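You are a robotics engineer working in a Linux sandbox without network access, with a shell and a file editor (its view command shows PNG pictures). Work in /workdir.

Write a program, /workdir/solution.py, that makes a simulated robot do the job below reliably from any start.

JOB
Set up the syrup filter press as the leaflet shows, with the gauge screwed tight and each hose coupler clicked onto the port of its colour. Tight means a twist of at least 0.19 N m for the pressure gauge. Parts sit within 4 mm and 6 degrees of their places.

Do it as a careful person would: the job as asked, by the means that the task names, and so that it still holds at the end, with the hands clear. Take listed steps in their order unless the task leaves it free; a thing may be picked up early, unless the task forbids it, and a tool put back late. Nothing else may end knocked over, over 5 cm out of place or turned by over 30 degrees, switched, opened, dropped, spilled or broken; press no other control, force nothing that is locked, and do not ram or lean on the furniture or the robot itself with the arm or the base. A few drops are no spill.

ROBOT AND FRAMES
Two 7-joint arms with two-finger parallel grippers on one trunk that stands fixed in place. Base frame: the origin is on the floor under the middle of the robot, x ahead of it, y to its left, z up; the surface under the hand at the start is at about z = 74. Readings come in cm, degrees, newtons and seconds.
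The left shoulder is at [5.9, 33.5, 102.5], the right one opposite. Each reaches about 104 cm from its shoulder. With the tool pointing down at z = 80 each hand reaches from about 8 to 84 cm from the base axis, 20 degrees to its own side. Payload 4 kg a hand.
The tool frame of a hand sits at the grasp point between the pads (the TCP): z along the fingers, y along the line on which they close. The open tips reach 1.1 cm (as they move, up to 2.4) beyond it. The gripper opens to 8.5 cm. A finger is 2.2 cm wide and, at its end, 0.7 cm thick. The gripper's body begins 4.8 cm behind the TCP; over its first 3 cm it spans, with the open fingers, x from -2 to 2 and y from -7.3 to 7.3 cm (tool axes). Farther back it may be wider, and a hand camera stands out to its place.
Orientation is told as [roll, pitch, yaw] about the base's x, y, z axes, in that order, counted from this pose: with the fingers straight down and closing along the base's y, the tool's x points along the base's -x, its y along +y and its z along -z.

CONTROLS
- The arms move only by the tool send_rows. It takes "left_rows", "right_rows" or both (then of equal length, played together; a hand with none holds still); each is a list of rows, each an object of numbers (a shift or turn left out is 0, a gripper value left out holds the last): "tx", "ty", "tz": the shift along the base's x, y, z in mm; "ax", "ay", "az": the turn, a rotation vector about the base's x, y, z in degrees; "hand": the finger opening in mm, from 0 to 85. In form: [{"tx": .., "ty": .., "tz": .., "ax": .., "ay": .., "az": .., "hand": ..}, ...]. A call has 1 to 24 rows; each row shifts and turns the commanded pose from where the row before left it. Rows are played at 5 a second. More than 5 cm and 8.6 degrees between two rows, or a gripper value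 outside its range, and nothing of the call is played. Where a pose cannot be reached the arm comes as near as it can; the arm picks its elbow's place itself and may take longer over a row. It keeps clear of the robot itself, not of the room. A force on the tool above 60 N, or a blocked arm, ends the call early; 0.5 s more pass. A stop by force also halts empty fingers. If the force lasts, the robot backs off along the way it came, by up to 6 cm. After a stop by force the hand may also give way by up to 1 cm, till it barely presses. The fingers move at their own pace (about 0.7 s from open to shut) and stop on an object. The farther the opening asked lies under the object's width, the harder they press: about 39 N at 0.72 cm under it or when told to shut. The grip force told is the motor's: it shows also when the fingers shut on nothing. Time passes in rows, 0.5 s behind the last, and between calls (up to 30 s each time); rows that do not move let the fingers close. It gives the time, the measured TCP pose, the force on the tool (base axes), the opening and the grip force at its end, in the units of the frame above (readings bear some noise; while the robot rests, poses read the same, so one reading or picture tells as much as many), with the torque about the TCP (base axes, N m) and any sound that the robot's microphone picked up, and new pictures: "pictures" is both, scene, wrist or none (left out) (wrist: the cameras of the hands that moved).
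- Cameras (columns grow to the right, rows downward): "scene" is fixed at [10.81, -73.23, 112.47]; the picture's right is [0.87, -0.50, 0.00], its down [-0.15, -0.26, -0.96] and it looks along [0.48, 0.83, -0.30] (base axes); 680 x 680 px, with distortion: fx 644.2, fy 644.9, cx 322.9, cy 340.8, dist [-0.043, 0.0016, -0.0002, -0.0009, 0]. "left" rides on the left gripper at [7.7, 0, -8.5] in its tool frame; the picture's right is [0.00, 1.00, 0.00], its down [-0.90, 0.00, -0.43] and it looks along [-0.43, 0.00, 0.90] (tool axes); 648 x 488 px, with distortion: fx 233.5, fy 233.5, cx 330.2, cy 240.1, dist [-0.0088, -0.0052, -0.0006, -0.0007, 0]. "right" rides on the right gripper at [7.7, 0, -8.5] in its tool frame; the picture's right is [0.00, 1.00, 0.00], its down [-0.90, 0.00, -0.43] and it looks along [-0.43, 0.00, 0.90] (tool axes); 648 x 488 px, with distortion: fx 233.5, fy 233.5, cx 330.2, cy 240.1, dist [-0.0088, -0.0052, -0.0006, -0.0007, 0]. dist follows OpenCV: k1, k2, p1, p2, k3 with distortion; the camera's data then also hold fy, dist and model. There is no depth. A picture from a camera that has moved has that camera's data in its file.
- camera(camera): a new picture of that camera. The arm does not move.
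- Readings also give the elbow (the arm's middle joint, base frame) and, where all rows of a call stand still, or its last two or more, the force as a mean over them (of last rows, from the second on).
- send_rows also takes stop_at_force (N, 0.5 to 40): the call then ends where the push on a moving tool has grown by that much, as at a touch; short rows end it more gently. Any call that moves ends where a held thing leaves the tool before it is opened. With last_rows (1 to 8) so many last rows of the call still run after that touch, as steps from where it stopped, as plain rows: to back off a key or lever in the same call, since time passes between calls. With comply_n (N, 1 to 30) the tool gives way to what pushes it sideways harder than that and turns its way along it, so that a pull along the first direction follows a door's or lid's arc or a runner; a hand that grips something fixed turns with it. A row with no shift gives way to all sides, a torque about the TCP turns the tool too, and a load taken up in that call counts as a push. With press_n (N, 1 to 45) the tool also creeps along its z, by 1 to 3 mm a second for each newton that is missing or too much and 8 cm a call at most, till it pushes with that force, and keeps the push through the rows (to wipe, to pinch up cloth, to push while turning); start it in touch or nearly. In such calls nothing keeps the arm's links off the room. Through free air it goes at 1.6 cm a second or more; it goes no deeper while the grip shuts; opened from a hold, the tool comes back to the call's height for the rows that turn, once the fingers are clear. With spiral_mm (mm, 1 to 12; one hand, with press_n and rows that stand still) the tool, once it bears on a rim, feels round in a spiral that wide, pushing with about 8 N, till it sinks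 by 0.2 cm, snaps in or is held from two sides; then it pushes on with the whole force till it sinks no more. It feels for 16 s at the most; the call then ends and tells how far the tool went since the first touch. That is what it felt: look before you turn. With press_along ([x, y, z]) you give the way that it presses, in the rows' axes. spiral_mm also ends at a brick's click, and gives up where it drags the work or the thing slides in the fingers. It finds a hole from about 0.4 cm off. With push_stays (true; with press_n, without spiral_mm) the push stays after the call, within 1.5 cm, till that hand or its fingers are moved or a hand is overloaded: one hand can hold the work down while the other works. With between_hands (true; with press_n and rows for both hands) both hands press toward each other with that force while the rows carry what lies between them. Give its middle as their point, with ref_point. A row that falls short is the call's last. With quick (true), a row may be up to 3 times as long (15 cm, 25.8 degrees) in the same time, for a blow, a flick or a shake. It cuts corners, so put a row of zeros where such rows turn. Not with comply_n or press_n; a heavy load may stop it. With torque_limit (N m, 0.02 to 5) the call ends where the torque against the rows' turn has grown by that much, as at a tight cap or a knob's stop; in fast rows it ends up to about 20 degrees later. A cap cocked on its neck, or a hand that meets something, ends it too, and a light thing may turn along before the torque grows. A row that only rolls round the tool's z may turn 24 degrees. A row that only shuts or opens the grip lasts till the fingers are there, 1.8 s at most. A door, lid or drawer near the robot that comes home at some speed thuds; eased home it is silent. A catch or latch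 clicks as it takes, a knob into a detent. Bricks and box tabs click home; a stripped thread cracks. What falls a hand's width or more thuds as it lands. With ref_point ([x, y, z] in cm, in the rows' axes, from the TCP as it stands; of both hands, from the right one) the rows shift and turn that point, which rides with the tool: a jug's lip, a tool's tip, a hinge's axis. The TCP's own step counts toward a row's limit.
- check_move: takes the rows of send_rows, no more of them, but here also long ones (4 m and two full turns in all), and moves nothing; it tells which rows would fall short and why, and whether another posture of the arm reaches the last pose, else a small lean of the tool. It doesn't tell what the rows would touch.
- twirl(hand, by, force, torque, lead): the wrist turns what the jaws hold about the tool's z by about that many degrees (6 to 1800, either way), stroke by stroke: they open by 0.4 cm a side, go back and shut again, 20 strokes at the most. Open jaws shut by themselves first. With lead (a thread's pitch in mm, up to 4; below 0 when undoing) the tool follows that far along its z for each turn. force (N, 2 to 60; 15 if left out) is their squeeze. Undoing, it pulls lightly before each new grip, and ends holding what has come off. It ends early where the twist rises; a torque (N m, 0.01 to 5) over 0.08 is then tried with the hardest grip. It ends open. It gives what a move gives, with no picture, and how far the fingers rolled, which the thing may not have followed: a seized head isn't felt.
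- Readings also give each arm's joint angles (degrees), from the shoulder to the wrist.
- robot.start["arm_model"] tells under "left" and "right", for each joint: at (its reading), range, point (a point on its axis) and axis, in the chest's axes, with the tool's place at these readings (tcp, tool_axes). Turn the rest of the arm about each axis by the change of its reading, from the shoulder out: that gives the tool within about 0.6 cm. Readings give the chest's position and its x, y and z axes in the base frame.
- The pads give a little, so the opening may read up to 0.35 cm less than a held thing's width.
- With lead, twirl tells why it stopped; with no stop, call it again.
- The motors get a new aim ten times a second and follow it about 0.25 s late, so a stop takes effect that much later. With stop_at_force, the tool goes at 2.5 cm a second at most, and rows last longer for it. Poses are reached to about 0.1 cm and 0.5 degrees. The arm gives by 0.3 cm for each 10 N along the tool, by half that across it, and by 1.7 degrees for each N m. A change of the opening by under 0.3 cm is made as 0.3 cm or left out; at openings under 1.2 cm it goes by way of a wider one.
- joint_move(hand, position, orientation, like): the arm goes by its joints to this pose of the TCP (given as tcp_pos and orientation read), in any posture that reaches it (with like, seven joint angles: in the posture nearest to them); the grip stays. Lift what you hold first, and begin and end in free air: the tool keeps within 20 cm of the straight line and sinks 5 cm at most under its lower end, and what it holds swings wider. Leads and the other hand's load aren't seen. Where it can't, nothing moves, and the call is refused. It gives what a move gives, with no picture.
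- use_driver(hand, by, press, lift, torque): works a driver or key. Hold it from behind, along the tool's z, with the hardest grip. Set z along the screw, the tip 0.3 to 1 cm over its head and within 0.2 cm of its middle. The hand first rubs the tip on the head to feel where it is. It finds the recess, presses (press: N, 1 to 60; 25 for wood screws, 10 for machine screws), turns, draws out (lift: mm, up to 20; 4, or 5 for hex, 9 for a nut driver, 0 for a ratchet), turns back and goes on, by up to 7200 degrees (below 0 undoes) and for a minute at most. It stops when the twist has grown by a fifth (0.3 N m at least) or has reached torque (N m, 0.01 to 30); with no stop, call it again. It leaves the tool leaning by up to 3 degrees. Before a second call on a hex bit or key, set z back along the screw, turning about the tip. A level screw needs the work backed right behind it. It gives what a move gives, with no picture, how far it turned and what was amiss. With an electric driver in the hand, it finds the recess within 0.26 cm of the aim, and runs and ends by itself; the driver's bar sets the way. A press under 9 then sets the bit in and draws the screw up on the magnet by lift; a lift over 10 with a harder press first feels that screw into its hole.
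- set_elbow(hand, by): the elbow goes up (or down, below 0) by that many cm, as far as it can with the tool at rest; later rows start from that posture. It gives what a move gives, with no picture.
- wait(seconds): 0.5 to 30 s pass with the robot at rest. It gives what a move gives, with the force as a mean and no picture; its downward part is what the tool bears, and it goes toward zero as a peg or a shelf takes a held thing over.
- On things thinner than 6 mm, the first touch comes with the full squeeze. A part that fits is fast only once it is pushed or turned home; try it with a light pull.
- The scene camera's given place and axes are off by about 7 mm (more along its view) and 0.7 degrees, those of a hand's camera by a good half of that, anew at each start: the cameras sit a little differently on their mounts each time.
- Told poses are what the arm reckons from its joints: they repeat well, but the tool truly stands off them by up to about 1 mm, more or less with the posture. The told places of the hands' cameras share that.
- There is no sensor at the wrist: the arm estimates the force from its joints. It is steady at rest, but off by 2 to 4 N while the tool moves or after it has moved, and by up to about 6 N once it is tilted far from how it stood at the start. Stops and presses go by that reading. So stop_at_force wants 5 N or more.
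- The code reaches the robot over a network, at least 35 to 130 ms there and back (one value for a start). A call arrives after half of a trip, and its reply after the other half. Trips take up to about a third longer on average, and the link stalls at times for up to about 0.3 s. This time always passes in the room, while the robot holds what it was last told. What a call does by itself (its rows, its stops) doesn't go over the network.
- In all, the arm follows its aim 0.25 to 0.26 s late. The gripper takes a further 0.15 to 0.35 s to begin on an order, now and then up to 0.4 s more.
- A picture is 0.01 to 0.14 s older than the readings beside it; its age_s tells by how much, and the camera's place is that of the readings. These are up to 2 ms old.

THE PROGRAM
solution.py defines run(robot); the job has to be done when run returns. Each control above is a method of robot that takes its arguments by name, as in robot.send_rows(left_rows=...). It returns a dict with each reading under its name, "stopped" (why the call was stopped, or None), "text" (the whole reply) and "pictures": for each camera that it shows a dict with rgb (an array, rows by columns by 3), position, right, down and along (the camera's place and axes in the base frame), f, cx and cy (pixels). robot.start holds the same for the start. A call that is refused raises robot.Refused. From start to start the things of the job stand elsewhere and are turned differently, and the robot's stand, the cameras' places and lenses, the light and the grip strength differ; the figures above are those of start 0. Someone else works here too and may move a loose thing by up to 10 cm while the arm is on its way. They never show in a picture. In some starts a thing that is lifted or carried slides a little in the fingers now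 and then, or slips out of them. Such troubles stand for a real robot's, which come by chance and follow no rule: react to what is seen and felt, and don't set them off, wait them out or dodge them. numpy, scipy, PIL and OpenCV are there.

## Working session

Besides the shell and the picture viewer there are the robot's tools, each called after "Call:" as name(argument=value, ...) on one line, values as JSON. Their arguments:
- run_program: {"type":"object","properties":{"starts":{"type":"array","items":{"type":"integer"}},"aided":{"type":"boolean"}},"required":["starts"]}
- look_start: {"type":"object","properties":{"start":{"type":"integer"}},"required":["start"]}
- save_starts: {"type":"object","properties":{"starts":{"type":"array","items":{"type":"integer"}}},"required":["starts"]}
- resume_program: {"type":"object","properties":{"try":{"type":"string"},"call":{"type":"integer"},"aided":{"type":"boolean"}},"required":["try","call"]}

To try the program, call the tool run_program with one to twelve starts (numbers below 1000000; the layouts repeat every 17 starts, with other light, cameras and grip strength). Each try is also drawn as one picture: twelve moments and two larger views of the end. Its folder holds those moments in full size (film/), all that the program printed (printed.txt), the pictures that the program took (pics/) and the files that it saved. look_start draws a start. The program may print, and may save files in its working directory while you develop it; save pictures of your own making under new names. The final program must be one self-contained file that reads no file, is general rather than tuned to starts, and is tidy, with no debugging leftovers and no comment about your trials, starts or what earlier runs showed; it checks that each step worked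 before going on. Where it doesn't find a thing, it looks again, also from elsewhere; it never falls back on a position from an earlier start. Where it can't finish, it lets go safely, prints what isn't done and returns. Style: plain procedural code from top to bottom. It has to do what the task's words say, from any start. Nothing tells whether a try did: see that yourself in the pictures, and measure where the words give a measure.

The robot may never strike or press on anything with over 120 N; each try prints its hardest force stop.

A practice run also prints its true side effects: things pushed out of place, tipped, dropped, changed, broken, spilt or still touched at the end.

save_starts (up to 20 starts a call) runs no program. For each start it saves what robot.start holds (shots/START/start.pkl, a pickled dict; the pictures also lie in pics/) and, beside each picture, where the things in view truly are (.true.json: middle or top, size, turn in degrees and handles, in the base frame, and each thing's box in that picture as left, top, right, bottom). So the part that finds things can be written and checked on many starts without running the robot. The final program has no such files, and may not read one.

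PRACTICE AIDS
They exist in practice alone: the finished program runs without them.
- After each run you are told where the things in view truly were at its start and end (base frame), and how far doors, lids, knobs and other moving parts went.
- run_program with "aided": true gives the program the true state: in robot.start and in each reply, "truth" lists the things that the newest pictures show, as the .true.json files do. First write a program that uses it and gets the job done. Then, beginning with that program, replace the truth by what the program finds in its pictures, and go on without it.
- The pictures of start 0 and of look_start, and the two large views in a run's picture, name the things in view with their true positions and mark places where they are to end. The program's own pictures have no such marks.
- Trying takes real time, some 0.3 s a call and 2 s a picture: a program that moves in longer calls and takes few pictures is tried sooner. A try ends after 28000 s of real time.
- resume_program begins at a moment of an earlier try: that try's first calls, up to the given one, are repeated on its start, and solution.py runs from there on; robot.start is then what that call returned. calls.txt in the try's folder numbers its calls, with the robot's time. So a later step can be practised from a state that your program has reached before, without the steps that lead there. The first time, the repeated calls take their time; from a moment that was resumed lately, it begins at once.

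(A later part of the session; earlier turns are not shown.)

```bash
cd /workdir && ls && wc -l src/*.py && cat src/c_arm.py
```

```text
__pycache__
build.sh
cmp34
devlib.py
devtail.py
dist.py
edit.py
geo.py
m1.py
m2.py
m3.py
meas.py
mkdrops.py
mkstate.py
off.py
pics
pr
py
runs
seg
sheet.py
shots
slides.py
solution.py
src
start0
t_cal.py
t_detect.py
t_fallen.py
t_flat.py
t_held.py
t_locate.py
t_map.py
t_nook.py
t_pick.py
t_plan.py
t_route.py
t_small.py
t_survey.py
tmp
truthlib.py
  291 src/a_base.py
  358 src/b_vision.py
  166 src/b_wsearch.py
  297 src/c_arm.py
  264 src/d_plan.py
  235 src/e_steps.py
  464 src/f_steps.py
   17 src/y_dev.py
 2092 total


# ---------------------------------------------------------------- reach and clearance

UPPER_ARM, FOREARM, WRIST_TO_TCP = 42.1, 31.5, 31.0


def tool_pose(hand, reply=None):
    reply = reply or S.reply
    roll, pitch, yaw = reply[hand + "_orientation"]
    return frame(reply[hand + "_tcp_pos"], yaw, pitch, roll) @ FINGERS_DOWN


def posture(hand, tools):
    """Joint angles, elbow and wrist for tool poses, with the elbow up."""
    along = tools[..., :3, 2]
    wrist = tools[..., :3, 3] - WRIST_TO_TCP * along
    line = wrist - S.shoulder[hand]
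    stretch = norm(line, axis=-1)
    out = unit(line * [1, 1, 0])
    inner = (UPPER_ARM ** 2 + stretch ** 2 - FOREARM ** 2) / (2 * UPPER_ARM * stretch)
    slope = np.arccos(line[..., 2] / stretch) - np.arccos(np.clip(inner, -1, 1))
    upper = np.sin(slope)[..., None] * out + np.cos(slope)[..., None] * UP
    elbow = S.shoulder[hand] + UPPER_ARM * upper
    fore, hinge = unit(wrist - elbow), np.cross(UP, out)
    knuckle = unit(np.cross(fore, along))

    def angle(first, second, axis):
        return np.arctan2((np.cross(first, second) * axis).sum(-1), (first * second).sum(-1))

    joints = [-SIDE[hand] * np.arctan2(out[..., 1], out[..., 0]), slope, 0 * slope,
              angle(upper, fore, hinge), SIDE[hand] * angle(hinge, knuckle, fore),
              angle(fore, along, knuckle), SIDE[hand] * angle(knuckle, -tools[..., :3, 1], along)]
    return Record(joints=np.degrees(np.stack(joints, -1)), elbow=elbow, wrist=wrist, stretch=stretch)


def strain(hand, tools):
    """0 where the arm is at ease in a pose, 1 at the most that it is asked to do."""
    arm = posture(hand, tools)
    q = np.moveaxis(arm.joints, -1, 0)
    limits = [(arm.stretch, 66, 72.2), (arm.stretch, 36, 28), (abs(q[0]), 75, 110),
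              (abs(q[4]), 90, 135), (q[5], 35, 16), (q[5], 100, 111), (abs(q[6]), 125, 155),
              (norm((arm.wrist - S.shoulder[hand])[..., :2], axis=-1), 24, 17), (arm.wrist[..., 0], 20, 10)]
    return np.maximum(np.max([(value - easy) / (most - easy) for value, easy, most in limits], 0), 0)


def skin(shape, step):
    """Points all over the surface of some solids."""
    points = []
    for solid in shape:
        lines = [np.linspace(-1, 1, int(np.ceil(2 * half / step)) + 1) for half in solid[3:6]]
        grid = np.array(list(product(*lines)))
        grid = grid[abs(grid).max(1) == 1]
        if solid[6]:
            grid[:, :2] = unit(grid[:, :2]) * abs(grid[:, :2]).max(1, keepdims=True)
        points.append(solid[:3] + grid * solid[3:6])
    return np.vstack(points)


@lru_cache(None)
def hand_points(opening):
    """Points of the hand in the tool frame, and the room that each one needs."""
    groups = [(skin(finger_solids(opening), 1.1), 0.1), (skin(link_solids(opening), 1.9), 0.25),
              (skin(palm_solids(), 2.0), 0.7),
              (np.outer([-23, -25, -27], UP), 5.2), (np.outer([-29, -31], UP), 7.0)]
    return (np.vstack([points for points, _ in groups]),
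            np.concatenate([np.full(len(points), room) for points, room in groups]))


def surroundings(*left_out, added=()):
    table = Record(pose=frame((60, 0, S.table)), solids=np.array([box(70, 150, (-20, 0))]))
    return gather([*others(*left_out), *added, table])


def room_for(world, poses, points, room=0.0):
    """The least spare room of some points that ride along, at each pose."""
    placed = points @ poses[:, :3, :3].transpose(0, 2, 1) + poses[:, None, :3, 3]
    gaps = distance(world, placed.reshape(-1, 3), np.max(room) + 3.0)
    return (gaps.reshape(len(poses), -1) - room).min(1)


def clearance(hand, tools, opening, world):
    """The spare room of the hand and forearm at each tool pose."""
    tools = np.asarray(tools)
    points, room = hand_points(round(opening, 1))
    spare = [room_for(world, tools, points[part], room[part]) for part in (room < 1, room >= 1)]
    arm = posture(hand, tools)
    forearm = np.linspace(arm.wrist, arm.elbow, 8)
    spare.append(distance(world, forearm.reshape(-1, 3), 11.0).reshape(8, -1).min(0) - 8)
    return np.min(spare, 0)


def gap_to_other_arm(hand, tools):
    arm, other = posture(hand, tools), tool_pose(OTHER[hand])
    joints = [other[:3, 3], backed(other, WRIST_TO_TCP)[:3, 3], np.array(S.reply[OTHER[hand] + "_elbow"]),
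              S.shoulder[OTHER[hand]]]
    theirs = np.vstack([np.linspace(a, b, 8) for a, b in zip(joints, joints[1:])])
    mine = np.concatenate([np.linspace(tools[:, :3, 3], arm.wrist, 6), np.linspace(arm.wrist, arm.elbow, 5)])
    return norm(mine[:, :, None] - theirs, axis=-1).min((0, 2))


# ---------------------------------------------------------------- ways through free air

SWERVES = -13, -10, -6, 0, 6, 10, 13, 22  # how far a way may bend back toward the robot


def to_numbers(pose):
    """A pose as its place, the tilt of its z from the vertical, and a turn about that z."""
    tilt = unit(np.cross(UP, pose[:3, 2])) * lean(pose)
    level = turned(pose, -tilt, pose[:3, 3])
    return np.r_[pose[:3, 3], tilt[:2], heading(level[:3, 0])]


def to_poses(numbers):
    tilt = Rotation.from_rotvec(np.c_[numbers[:, 3:5], np.zeros(len(numbers))], degrees=True)
    poses = np.tile(np.eye(4), (len(numbers), 1, 1))
    poses[:, :3, :3] = (tilt * Rotation.from_rotvec(np.outer(numbers[:, 5], UP), degrees=True)).as_matrix()
    poses[:, :3, 3] = numbers[:, :3]
    return poses


def row_counts(corners):
    legs = np.diff(corners, axis=-2)
    return np.maximum(norm(legs[..., :3], axis=-1) / 2.2, norm(legs[..., 3:], axis=-1) / 7)


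def detours(start, goal, rider):
    """The corners of ways that go up, back, forth or upright between two tool poses.

    The rider is a frame fixed to the tool whose tilt and turn change evenly on the way.
    """
    first, last = to_numbers(start @ rider), to_numbers(goal @ rider)
    turn, top, ways = wrap(last[5] - first[5]), max(first[2], last[2]), {}
    heights = [0, top, top + 3] + [S.table + h for h in (22, 28, 34, 40) if S.table + h > top + 4]
    for whole, height, back_one, back_two, upright, midway in product(
            (turn, turn - np.copysign(360, turn)), heights, SWERVES, SWERVES, (0, 1), (0, 0.5)):
        corners = first + np.outer((0, 0, midway, 1, 1), np.r_[last[:5] - first[:5], whole])
        corners[1:4, 2] = np.maximum(corners[1:4, 2], height)
        corners[1:4, 0] -= (0 if midway else back_one, back_one, back_two)
        corners[1:4, 3:5] *= 1 - upright
        ways[corners.round().tobytes()] = corners
    return np.array(list(ways.values()))


def paths(start, goal, riders, measure):
    """Yields rows of tool poses from start to goal: plain detours by some measure, then ones with scattered corners."""
    random = np.random.default_rng(0)
    for scatter, rider in product((0, 2), riders):
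        ways = detours(start, goal, rider)
        nudges = random.normal(size=(len(ways), 2, 6)) * random.uniform(0, scatter, (len(ways), 1, 1))
        ways[:, 1:4] += nudges[:, [0, 0, 1]] * (3, 6, 2, 15, 15, 18)
        for corners in ways[np.argsort(measure(ways))]:
            legs = [np.linspace(a, b, int(np.ceil(count)) + 1)[1:]
                    for a, b, count in zip(corners, corners[1:], row_counts(corners))]
            yield to_poses(np.vstack([corners[:1], *legs])) @ inv(rider)


def off_table(places):
    """How far places lie outside of all the things that were seen to rest on the table."""
    return -np.array([cv2.pointPolygonTest(S.ground, place[:2], True) for place in places])


def length_of(ways):
    return row_counts(ways).sum(1) + 0.05 * abs(np.diff(ways[..., 0])).sum(1)


def hazard_of(ways):
    """Sums up, over each way, how far a load would fall and how likely it would bounce off the table."""
    places = np.linspace(ways[:, :-1, :3], ways[:, 1:, :3], 5)[1::2]
    height, outside = np.maximum(places[..., 2] - S.table, 3), off_table(places.reshape(-1, 3)).reshape(places.shape[:3])
    return ((height / 100 + np.exp(2 * np.minimum(outside - 3, 0) / height)) * row_counts(ways)).sum((0, 2))


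def routes(hand, start, goal, opening, load=None):
    """Yields tool paths within reach that keep the hand and its load clear of all things.

    The shortest come first, but with a load those that keep it low and well over the table.
    """
    world, riders, ends = surroundings(load), [FINGERS_DOWN], np.array([start, goal])
    cargo = np.zeros((1, 3))
    if load is not None:
        held = inv(start) @ load.pose
        cargo = apply(held, skin(load.solids, 1.2))
        if lean(load.pose) < 25 and lean(goal @ held) < 25:
            riders.insert(0, shifted(held, -held[:3, 3]))
    tests = [lambda tools: room_for(world, tools, cargo, 0.3), lambda tools: clearance(hand, tools, opening, world),
             lambda tools: gap_to_other_arm(hand, tools) - 17]
    room_at_ends, most = [test(ends) - 0.15 for test in tests], max(1.1, strain(hand, ends).max() + 0.05)

    def is_clear(tools):
        away = norm(tools[:, None, :3, 3] - ends[:, :3, 3], axis=2)
        return all((test(tools) >= np.minimum((room + 0.15 * away).min(1), 1.5)).all()
                   for test, room in zip(tests, room_at_ends))

    for tools in paths(start, goal, riders, length_of if load is None else hazard_of):
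        if (strain(hand, tools).max() <= most and is_clear(tools[::4]) and is_clear(tools)
                and abs(np.diff(posture(hand, tools).joints, axis=0)).max(initial=0) <= 30):
            yield tools


# ---------------------------------------------------------------- moving

CLICKED, SLIPPED, BUMPED = "snap", "left the tool", "bumped"


def call(name, **arguments):
    """Gives the robot an order, and notes what was heard or felt meanwhile; a refusal counts as a stop."""
    try:
        S.reply = getattr(S.robot, name)(**arguments)
    except S.robot.Refused as refusal:
        print('NOTE refused', refusal)  # DEV
        S.reply = {**S.reply, "heard": None, "stopped": str(refusal)}
    told = f"{S.reply.get('heard')} {S.reply['stopped']}"
    S.events.update(event for event in (CLICKED, SLIPPED) if event in told)
    return S.reply


def opening_of(hand):
    return S.reply[hand + "_grip_width"]


def force_on(hand):
    return np.array(S.reply[hand + "_ft_force"])


def rows_through(start, poses, step=4.5, turn_step=8.0):
    rows = []
    for pose in poses:
        shift, turn = difference(start, pose)
        count = int(np.ceil(max(norm(shift) / step, norm(turn) / turn_step, 1)))
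        values = np.r_[shift * 10, turn] / count
        rows += [dict(zip(("tx", "ty", "tz", "ax", "ay", "az"), values.tolist())) for _ in range(count)]
        start = pose
    return rows


def move(hand, poses, step=4.5, opening=None, **options):
    """Takes the tool through some poses, at the narrower opening; tells whether it got to the last one."""
    rows = rows_through(S.aim[hand], poses, step) + [{}]
    if opening is not None:
        rows.insert(0 if opening < opening_of(hand) else len(rows), {"hand": 10.0 * opening})
    for part in np.array_split(rows, int(np.ceil(len(rows) / 24))):
        if call("send_rows", **{hand + "_rows": list(part)}, **options)["stopped"]:
            break
    shift, turn = difference(poses[-1], tool_pose(hand))
    if S.reply["stopped"] or norm(shift) > 0.6 or norm(turn) > 3:
        S.aim[hand] = tool_pose(hand)
        return norm(shift) < 0.15 and norm(turn) < 1
    S.aim[hand] = poses[-1]
    return True


def take_up_drift(hand):
    """Draws the pose that is held to be commanded toward the measured one; for use in free air."""
    shift, turn = difference(S.aim[hand], tool_pose(hand))
    S.aim[hand] = shifted(turned(S.aim[hand], 0.5 * turn, S.aim[hand][:3, 3]), 0.7 * shift)


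def set_fingers(hand, opening):
    call("send_rows", **{hand + "_rows": [{"hand": 10.0 * opening}, {}, {}]})


def falls_short(hand, tools):
    waypoints = tools[np.unique(np.linspace(0, len(tools) - 1, 24).round().astype(int))]
    answer = S.robot.check_move(**{hand + "_rows": rows_through(S.aim[hand], waypoints, 400, 180)})
    return "would fall short" in answer["text"]


def travel(hand, goal, opening=None, load=None):
    """Goes to a tool pose through free air, and backs off from a touch; tells whether it got there."""
    start = tool_pose(hand)
    held = None if load is None else inv(start) @ load.pose
    for tools in islice(routes(hand, start, goal, min(opening_of(hand), opening or 8.5), load), 4):
        if falls_short(hand, tools):
            continue
        arrived = move(hand, tools, opening=opening)
        if S.reply["stopped"] and SLIPPED not in S.reply["stopped"]:
            S.events.add(BUMPED)
            here = norm((tools - S.aim[hand]) * (10, 10, 10, 1), axis=(1, 2)).argmin()
            move(hand, tools[here::-1][:4], 1.0)
        take_up_drift(hand)
        if load is not None:
            load.pose = tool_pose(hand) @ held
        return arrived
    return False


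def swing_to(hand, goal):
    """Goes by the joints into the elbow-up posture; for use high over the table."""
    angles = Rotation.from_matrix((goal @ FINGERS_DOWN)[:3, :3]).as_euler("xyz", degrees=True)
    call("joint_move", hand=hand, position=goal[:3, 3].tolist(), orientation=angles.tolist(),
         like=posture(hand, goal).joints.tolist())
    S.aim[hand] = tool_pose(hand)


def look(hand):
    return make_view(hand, {**S.reply, "pictures": S.robot.camera(camera=hand)["pictures"]})
```

```bash
cd /workdir && cat src/a_base.py
```

```text
"""Sets up the syrup filter press: plates, wedge, hose couplers, pressure gauge.

Things are found by fitting their outlines to the pictures of the hand cameras.
Grips and ways are chosen by testing reach and clearance against those shapes.
Lengths are in cm, angles in degrees; a pose is a 4 x 4 matrix in the base frame.
"""
from functools import lru_cache
from heapq import heapify, heappop, heappush
from itertools import islice, product
from types import SimpleNamespace as Record

import cv2
import numpy as np
from numpy.linalg import inv, norm
from scipy import ndimage
from scipy.spatial import ConvexHull
from scipy.spatial.transform import Rotation

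S = Record()  # all that is known during one run; filled in by begin()

HANDS = ("left", "right")
SIDE = {"left": 1, "right": -1}
OTHER = {"left": "right", "right": "left"}
UP = np.array([0.0, 0.0, 1.0])
FINGERS_DOWN = np.diag([-1.0, 1.0, -1.0, 1.0])
TABLE_HEIGHT = 74.0


# ---------------------------------------------------------------- poses

def frame(at=(0, 0, 0), yaw=0.0, pitch=0.0, roll=0.0):
    pose = np.eye(4)
    pose[:3, :3] = Rotation.from_euler("xyz", [roll, pitch, yaw], degrees=True).as_matrix()
    pose[:3, 3] = at
    return pose


def apply(pose, points):
    return np.asarray(points, float) @ pose[:3, :3].T + pose[:3, 3]


def shifted(pose, by):
    pose = pose.copy()
    pose[..., :3, 3] += by
    return pose


def turned(pose, vector, pivot):
    turn = np.eye(4)
    turn[:3, :3] = Rotation.from_rotvec(vector, degrees=True).as_matrix()
    turn[:3, 3] = pivot - turn[:3, :3] @ pivot
    return turn @ pose


def backed(tool, by):
    return shifted(tool, -by * tool[..., :3, 2])


def difference(start, end):
    """The shift and the rotation vector that lead from one pose to another."""
    turn = Rotation.from_matrix(end[:3, :3] @ start[:3, :3].T).as_rotvec(degrees=True)
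    return end[:3, 3] - start[:3, 3], turn


def heading(vector):
    return np.degrees(np.arctan2(vector[1], vector[0]))


def lean(pose):
    return np.degrees(np.arccos(np.clip(pose[2, 2], -1, 1)))


def wrap(angle):
    return (angle + 180) % 360 - 180


def unit(vectors):
    return vectors / (norm(vectors, axis=-1, keepdims=True) + 1e-9)


def span(reach, step):
    count = int(round(reach / step))
    return np.arange(-count, count + 1) * step


# ---------------------------------------------------------------- shapes
# The stand's x runs from its head block to its tail wall; a plate's x goes through
# its thickness. Each origin lies in the middle of the underside, with z up.

STACK = ("frame", "waffle", "frame", "waffle", "frame", "waffle", "frame", "end plate", "wedge")
THICK = {"frame": 2.0, "waffle": 1.2, "end plate": 1.6, "wedge": 2.4}
TALL = {"frame": 11.6, "waffle": 13.0, "end plate": 13.0, "wedge": 14.4}
COLOUR = {"frame": "blue", "waffle": "white", "end plate": "dark", "wedge": "yellow",
          "red coupler": "red", "green coupler": "green", "gauge": "white"}
COUPLERS = ("red coupler", "green coupler")
FITTINGS = (*COUPLERS, "gauge")
RACKS = {"frame rack": ("end plate", "frame", "frame", "frame", "frame"),
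         "waffle rack": ("waffle", "waffle", "waffle", "wedge")}
TAB_WIDTH, EAR_LOW, EAR_TOP, SLOT_FLOOR = 3.0, 8.1, 9.4, 0.8
HEAD_FACE, TAIL_FACE, RAIL_TOP = -5.73, 10.25, 10.1
PLATE_SEAT = RAIL_TOP - EAR_LOW
PORT_X, PORT_Y, PORT_SEAT, PORT_TOP = -10.35, 5.2, 11.4, 12.6
PIPE_SEAT, PIPE_TOP = 26.2, 27.0
COUPLER_RADIUS, COUPLER_LENGTH, BARB_WIDTH = 1.14, 4.6, 1.15
GAUGE_WIDTH, DIAL = 4.15, 3.09
SIDEWAYS = 77.5  # a plate's lean when it stands on an ear and a corner
LEAFLET_ON_PLINTH = frame((0, 0, 8.55), pitch=29.8)
UNSEEN, SMOOTH, SHARP = range(3)  # which edges of a solid show: none, its silhouette, or all


def box(x, y, z, drawn=SHARP):
    """A solid: middle, half sizes, whether it is round, which of its edges show."""
    limits = np.array([v if np.ndim(v) else (-v, v) for v in (x, y, z)], float)
    return np.r_[limits.mean(1), abs(limits[:, 1] - limits[:, 0]) / 2, 0, drawn]


def drum(x, y, radius, z, drawn=SHARP):
    return np.array([x, y, np.mean(z), radius, radius, (z[1] - z[0]) / 2, 1, drawn])


def ring(x, y, z, radius):
    angles = np.radians(np.arange(0, 360, 45))
    return [(x + radius * np.cos(a), y + radius * np.sin(a), z) for a in angles]


def slots(rack):
    return [np.array([5.0 * i - 2.5 * (len(RACKS[rack]) - 1), 0, SLOT_FLOOR])
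            for i in range(len(RACKS[rack]))]


def holder_solids(rack):
    half = 2.5 * len(RACKS[rack]) + 0.4
    cuts = [slot[0] + side * (THICK[kind] / 2 + 0.15)
            for slot, kind in zip(slots(rack), RACKS[rack]) for side in (-1, 1)]
    walls = np.reshape([-half, *cuts, half], (-1, 2))
    return [box(half, 6, (0, SLOT_FLOOR))] + [box(wall, 6, (SLOT_FLOOR, 5)) for wall in walls]


@lru_cache(None)
def solids(kind):
    if kind in THICK:
        half = THICK[kind] / 2
        rows = [box(half, 7.2, (EAR_LOW, EAR_TOP)), box(half, TAB_WIDTH / 2, (EAR_TOP, TALL[kind]))]
        if kind == "frame":
            rows += [box(half, 5.45, z) for z in ((0.3, 1.3), (6.9, EAR_LOW))]
            rows += [box(half, (4.2 * side, 5.45 * side), (1.3, 6.9)) for side in (-1, 1)]
        elif kind == "wedge":
            rows += [box(half, 5.45, (4.5, EAR_LOW)), box(half, 5.45, (3.0, 4.5), UNSEEN)]
        else:
            rows += [box(half, 5.45, (0.3, EAR_LOW))]
        rows += [box(0.5, 5.0, (0, 3.0 if kind == "wedge" else 0.3), UNSEEN)]
    elif kind in COUPLERS:
        rows = [drum(0, 0, 1.14, (0, 2.38), SMOOTH), drum(0, 0, 0.8, (2.38, 2.78), SMOOTH),
                drum(0, 0, 0.55, (2.78, 4.6))]
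    elif kind == "gauge":
        rows = [drum(0, 0, 1.1, (0, 1.35), SMOOTH), drum(0, 0, 2.1, (1.35, 3.03)),
                drum(0, 0, 1.95, (2.9, DIAL))]
    elif kind == "stand":
        rows = [box(12.85, 8, (0, 1.4)), box((-12.22, -5.83), 6.9, (1.4, 11.2)),
                box((10.3, 12.1), 6.9, (1.4, 10.8)), drum(PORT_X, 0, 0.71, (11.2, PIPE_SEAT)),
                drum(PORT_X, 0, 0.45, (PIPE_SEAT, PIPE_TOP))]
        for side in (-1, 1):
            rows += [box((-5.83, 10.3), (5.66 * side, 6.52 * side), (8.9, RAIL_TOP)),
                     drum(PORT_X, PORT_Y * side, 1.49, (11.2, PORT_SEAT)),
                     drum(PORT_X, PORT_Y * side, 0.52, (PORT_SEAT, PORT_TOP))]
    elif kind in RACKS:
        rows = holder_solids(kind)
        for slot, plate in zip(slots(kind), RACKS[kind]):
            rows += list(solids(plate) + np.r_[slot, np.zeros(5)])
    elif kind == "pad rim":
        rows = [box((1.08, 1.1), 0.26, (-2.73, 0.7))]
    elif kind == "leaflet":
        rows = [box((0, 0.1), 21, (0, 30.0))]
    elif kind == "plinth":
        rows = [box((-0.7, 19.7), 24.9, (0, 8.0)), box((8, 19), 21, (8.0, 20), UNSEEN)]
    else:
        rows = holder_solids(kind.replace("holder", "rack"))
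    return np.array(rows)


@lru_cache(None)
def marks(kind):
    """Points on a thing's surface, by the colour they should show."""
    if kind in THICK:
        half = THICK[kind] / 2
        points = [(0, y, EAR_TOP) for y in (-6.5, -4.5, -2.5, 2.5, 4.5, 6.5)] + [(0, 0, TALL[kind])]
        points += [(x, y, z) for x in (-half, half)
                   for y, z in ((0, 10.5), (-6, 8.8), (6, 8.8), (-4.9, 6), (4.9, 6))]
        found = {COLOUR[kind]: points}
    elif kind in COUPLERS:
        found = {COLOUR[kind]: [p for z in (0.4, 1.2, 2.0) for p in ring(0, 0, z, 1.14)]}
    elif kind == "gauge":
        found = {"white": ring(0, 0, DIAL, 0.6) + ring(0, 0, DIAL, 1.4)}
    elif kind == "stand":
        found = {"red": ring(PORT_X, -PORT_Y, PORT_SEAT, 1.0),
                 "green": ring(PORT_X, PORT_Y, PORT_SEAT, 1.0)}
    elif kind == "leaflet":
        found = {"white": [(0, y, z) for y in (-20, -10, 0, 10, 20) for z in (1, 8, 15, 22, 29)]}
    else:
        found = {}
        for slot, plate in zip(slots(kind), RACKS[kind]) if kind in RACKS else ():
            found.setdefault(COLOUR[plate], []).extend(marks(plate)[COLOUR[plate]][:7] + slot)
    return {colour: np.array(points, float) for colour, points in found.items()}


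def tip_reach(opening):
    """How far the finger tips stand beyond the TCP."""
    return np.sqrt(5.7 ** 2 - (opening / 2 - 0.6) ** 2) - 3.3


def finger_solids(opening):
    gap, tip = opening / 2, tip_reach(opening)
    halves = [(1.1, (gap, gap + 0.72), (tip - 3.75, tip)), (0.8, (gap + 0.72, gap + 1.45), (tip - 4.4, tip - 0.6))]
    return np.array([box(x, side * np.array(y), z) for x, y, z in halves for side in (-1, 1)])


def link_solids(opening):
    """The bars that carry the fingers, each as a chain of small blocks."""
    gap, tip = opening / 2, tip_reach(opening)
    swing = np.arcsin((0.6 - gap) / 5.7) + 0.58
    knuckle = (3.06 + 3.17 * np.cos(swing), 3.17 * np.sin(swing) - 8.35)
    inner, outer = (gap + 0.75, tip - 4.45), (gap + 2.55, tip - 5.1)
    bars = [(1.85, inner, (1.32, -7.75), 7), (1.35, outer, knuckle, 7), (1.35, knuckle, (3.06, -8.35), 4),
            (0.8, inner, outer, 3)]
    return np.array([box(x, (side * y - 0.55, side * y + 0.55), (z - 0.55, z + 0.55))
                     for x, one, two, count in bars for y, z in np.linspace(one, two, count) for side in (-1, 1)])


def palm_solids():
    """The gripper's body with the camera and its bracket."""
    return np.array([box(2.0, 3.7, (-10, -7.6)), box(2.0, 2.0, (-7.6, -5.0)), drum(0, 0, 3.8, (-22, -10)),
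                     box((-5.4, -3), 1.75, (-12, -8.2)), box((3.5, 7.5), 4.7, (-16.4, -14)),
                     box((3.7, 7), 0.6, (-12.5, -10)), box((6.5, 9.8), 1.3, (-11.4, -8.2))])


def thing(kind, pose):
    """slot and source are where it first and last rested, seen whether its pose is confirmed, done whether it is installed."""
    return Record(kind=kind, pose=pose, solids=solids(kind), slot=pose, source=pose,
                  seen=False, done=False, fell=False, threaded=False, misses=0)


def gather(things):
    """All solids of some things, each with its own axes and middle in the base frame."""
    rows = np.vstack([t.solids for t in things])
    return Record(axes=np.array([t.pose[:3, :3] for t in things for _ in t.solids]),
                  middle=np.vstack([apply(t.pose, t.solids[:, :3]) for t in things]),
                  half=rows[:, 3:6], round=rows[:, 6] > 0)


def distance(world, points, within=8.0):
    """From each point to the nearest solid (below zero inside), told up to a limit."""
    nearest = np.full(len(points), float(within))
    extent = np.einsum("mij,mj->mi", abs(world.axes), world.half) + within
    close = ((world.middle + extent > points.min(0)) & (world.middle - extent < points.max(0))).all(1)
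    for axes, middle, half, is_round in zip(world.axes[close], world.middle[close], world.half[close],
                                            world.round[close]):
        offset = points - middle
        near = np.flatnonzero(np.einsum("ij,ij->i", offset, offset) < (norm(half) + within) ** 2)
        if len(near):
            local = axes.T @ offset[near].T
            if is_round:
                out = np.array([np.hypot(local[0], local[1]) - half[0], abs(local[2]) - half[2]])
            else:
                out = abs(local) - half[:, None]
            gap = np.sqrt((np.maximum(out, 0) ** 2).sum(0)) + np.minimum(out.max(0), 0)
            nearest[near] = np.minimum(nearest[near], gap)
    return nearest


def first_hit(world, eye, points):
    """Where the ray from the eye through each point first meets a solid; 1 is at the point."""
    scale = world.axes / np.maximum(world.half - 0.03, 0.01)[:, None, :]
    start = np.einsum("mi,mij->jm", eye - world.middle, scale)[..., None]
    ray = scale.transpose(2, 0, 1) @ (points - eye).T + 1e-9
    one, two = (-1 - start) / ray, (1 - start) / ray
    enter, leave = np.minimum(one, two), np.maximum(one, two)
    if world.round.any():
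        s, r = start[:2, world.round], ray[:2, world.round]
        a, b = (r * r).sum(0), (r * s).sum(0)
        root = np.sqrt(np.maximum(b * b - a * ((s * s).sum(0) - 1), 0))
        enter[:2, world.round], leave[:2, world.round] = (-b - root) / a, (-b + root) / a
    enter, leave = enter.max(0), leave.min(0)
    return np.where((enter < leave) & (leave > 0), enter, np.inf).min(0)


def hidden(world, eye, points):
    return first_hit(world, eye, points) < 1


def others(*left_out):
    return [t for t in S.things if not any(t is one for one in left_out)]
```

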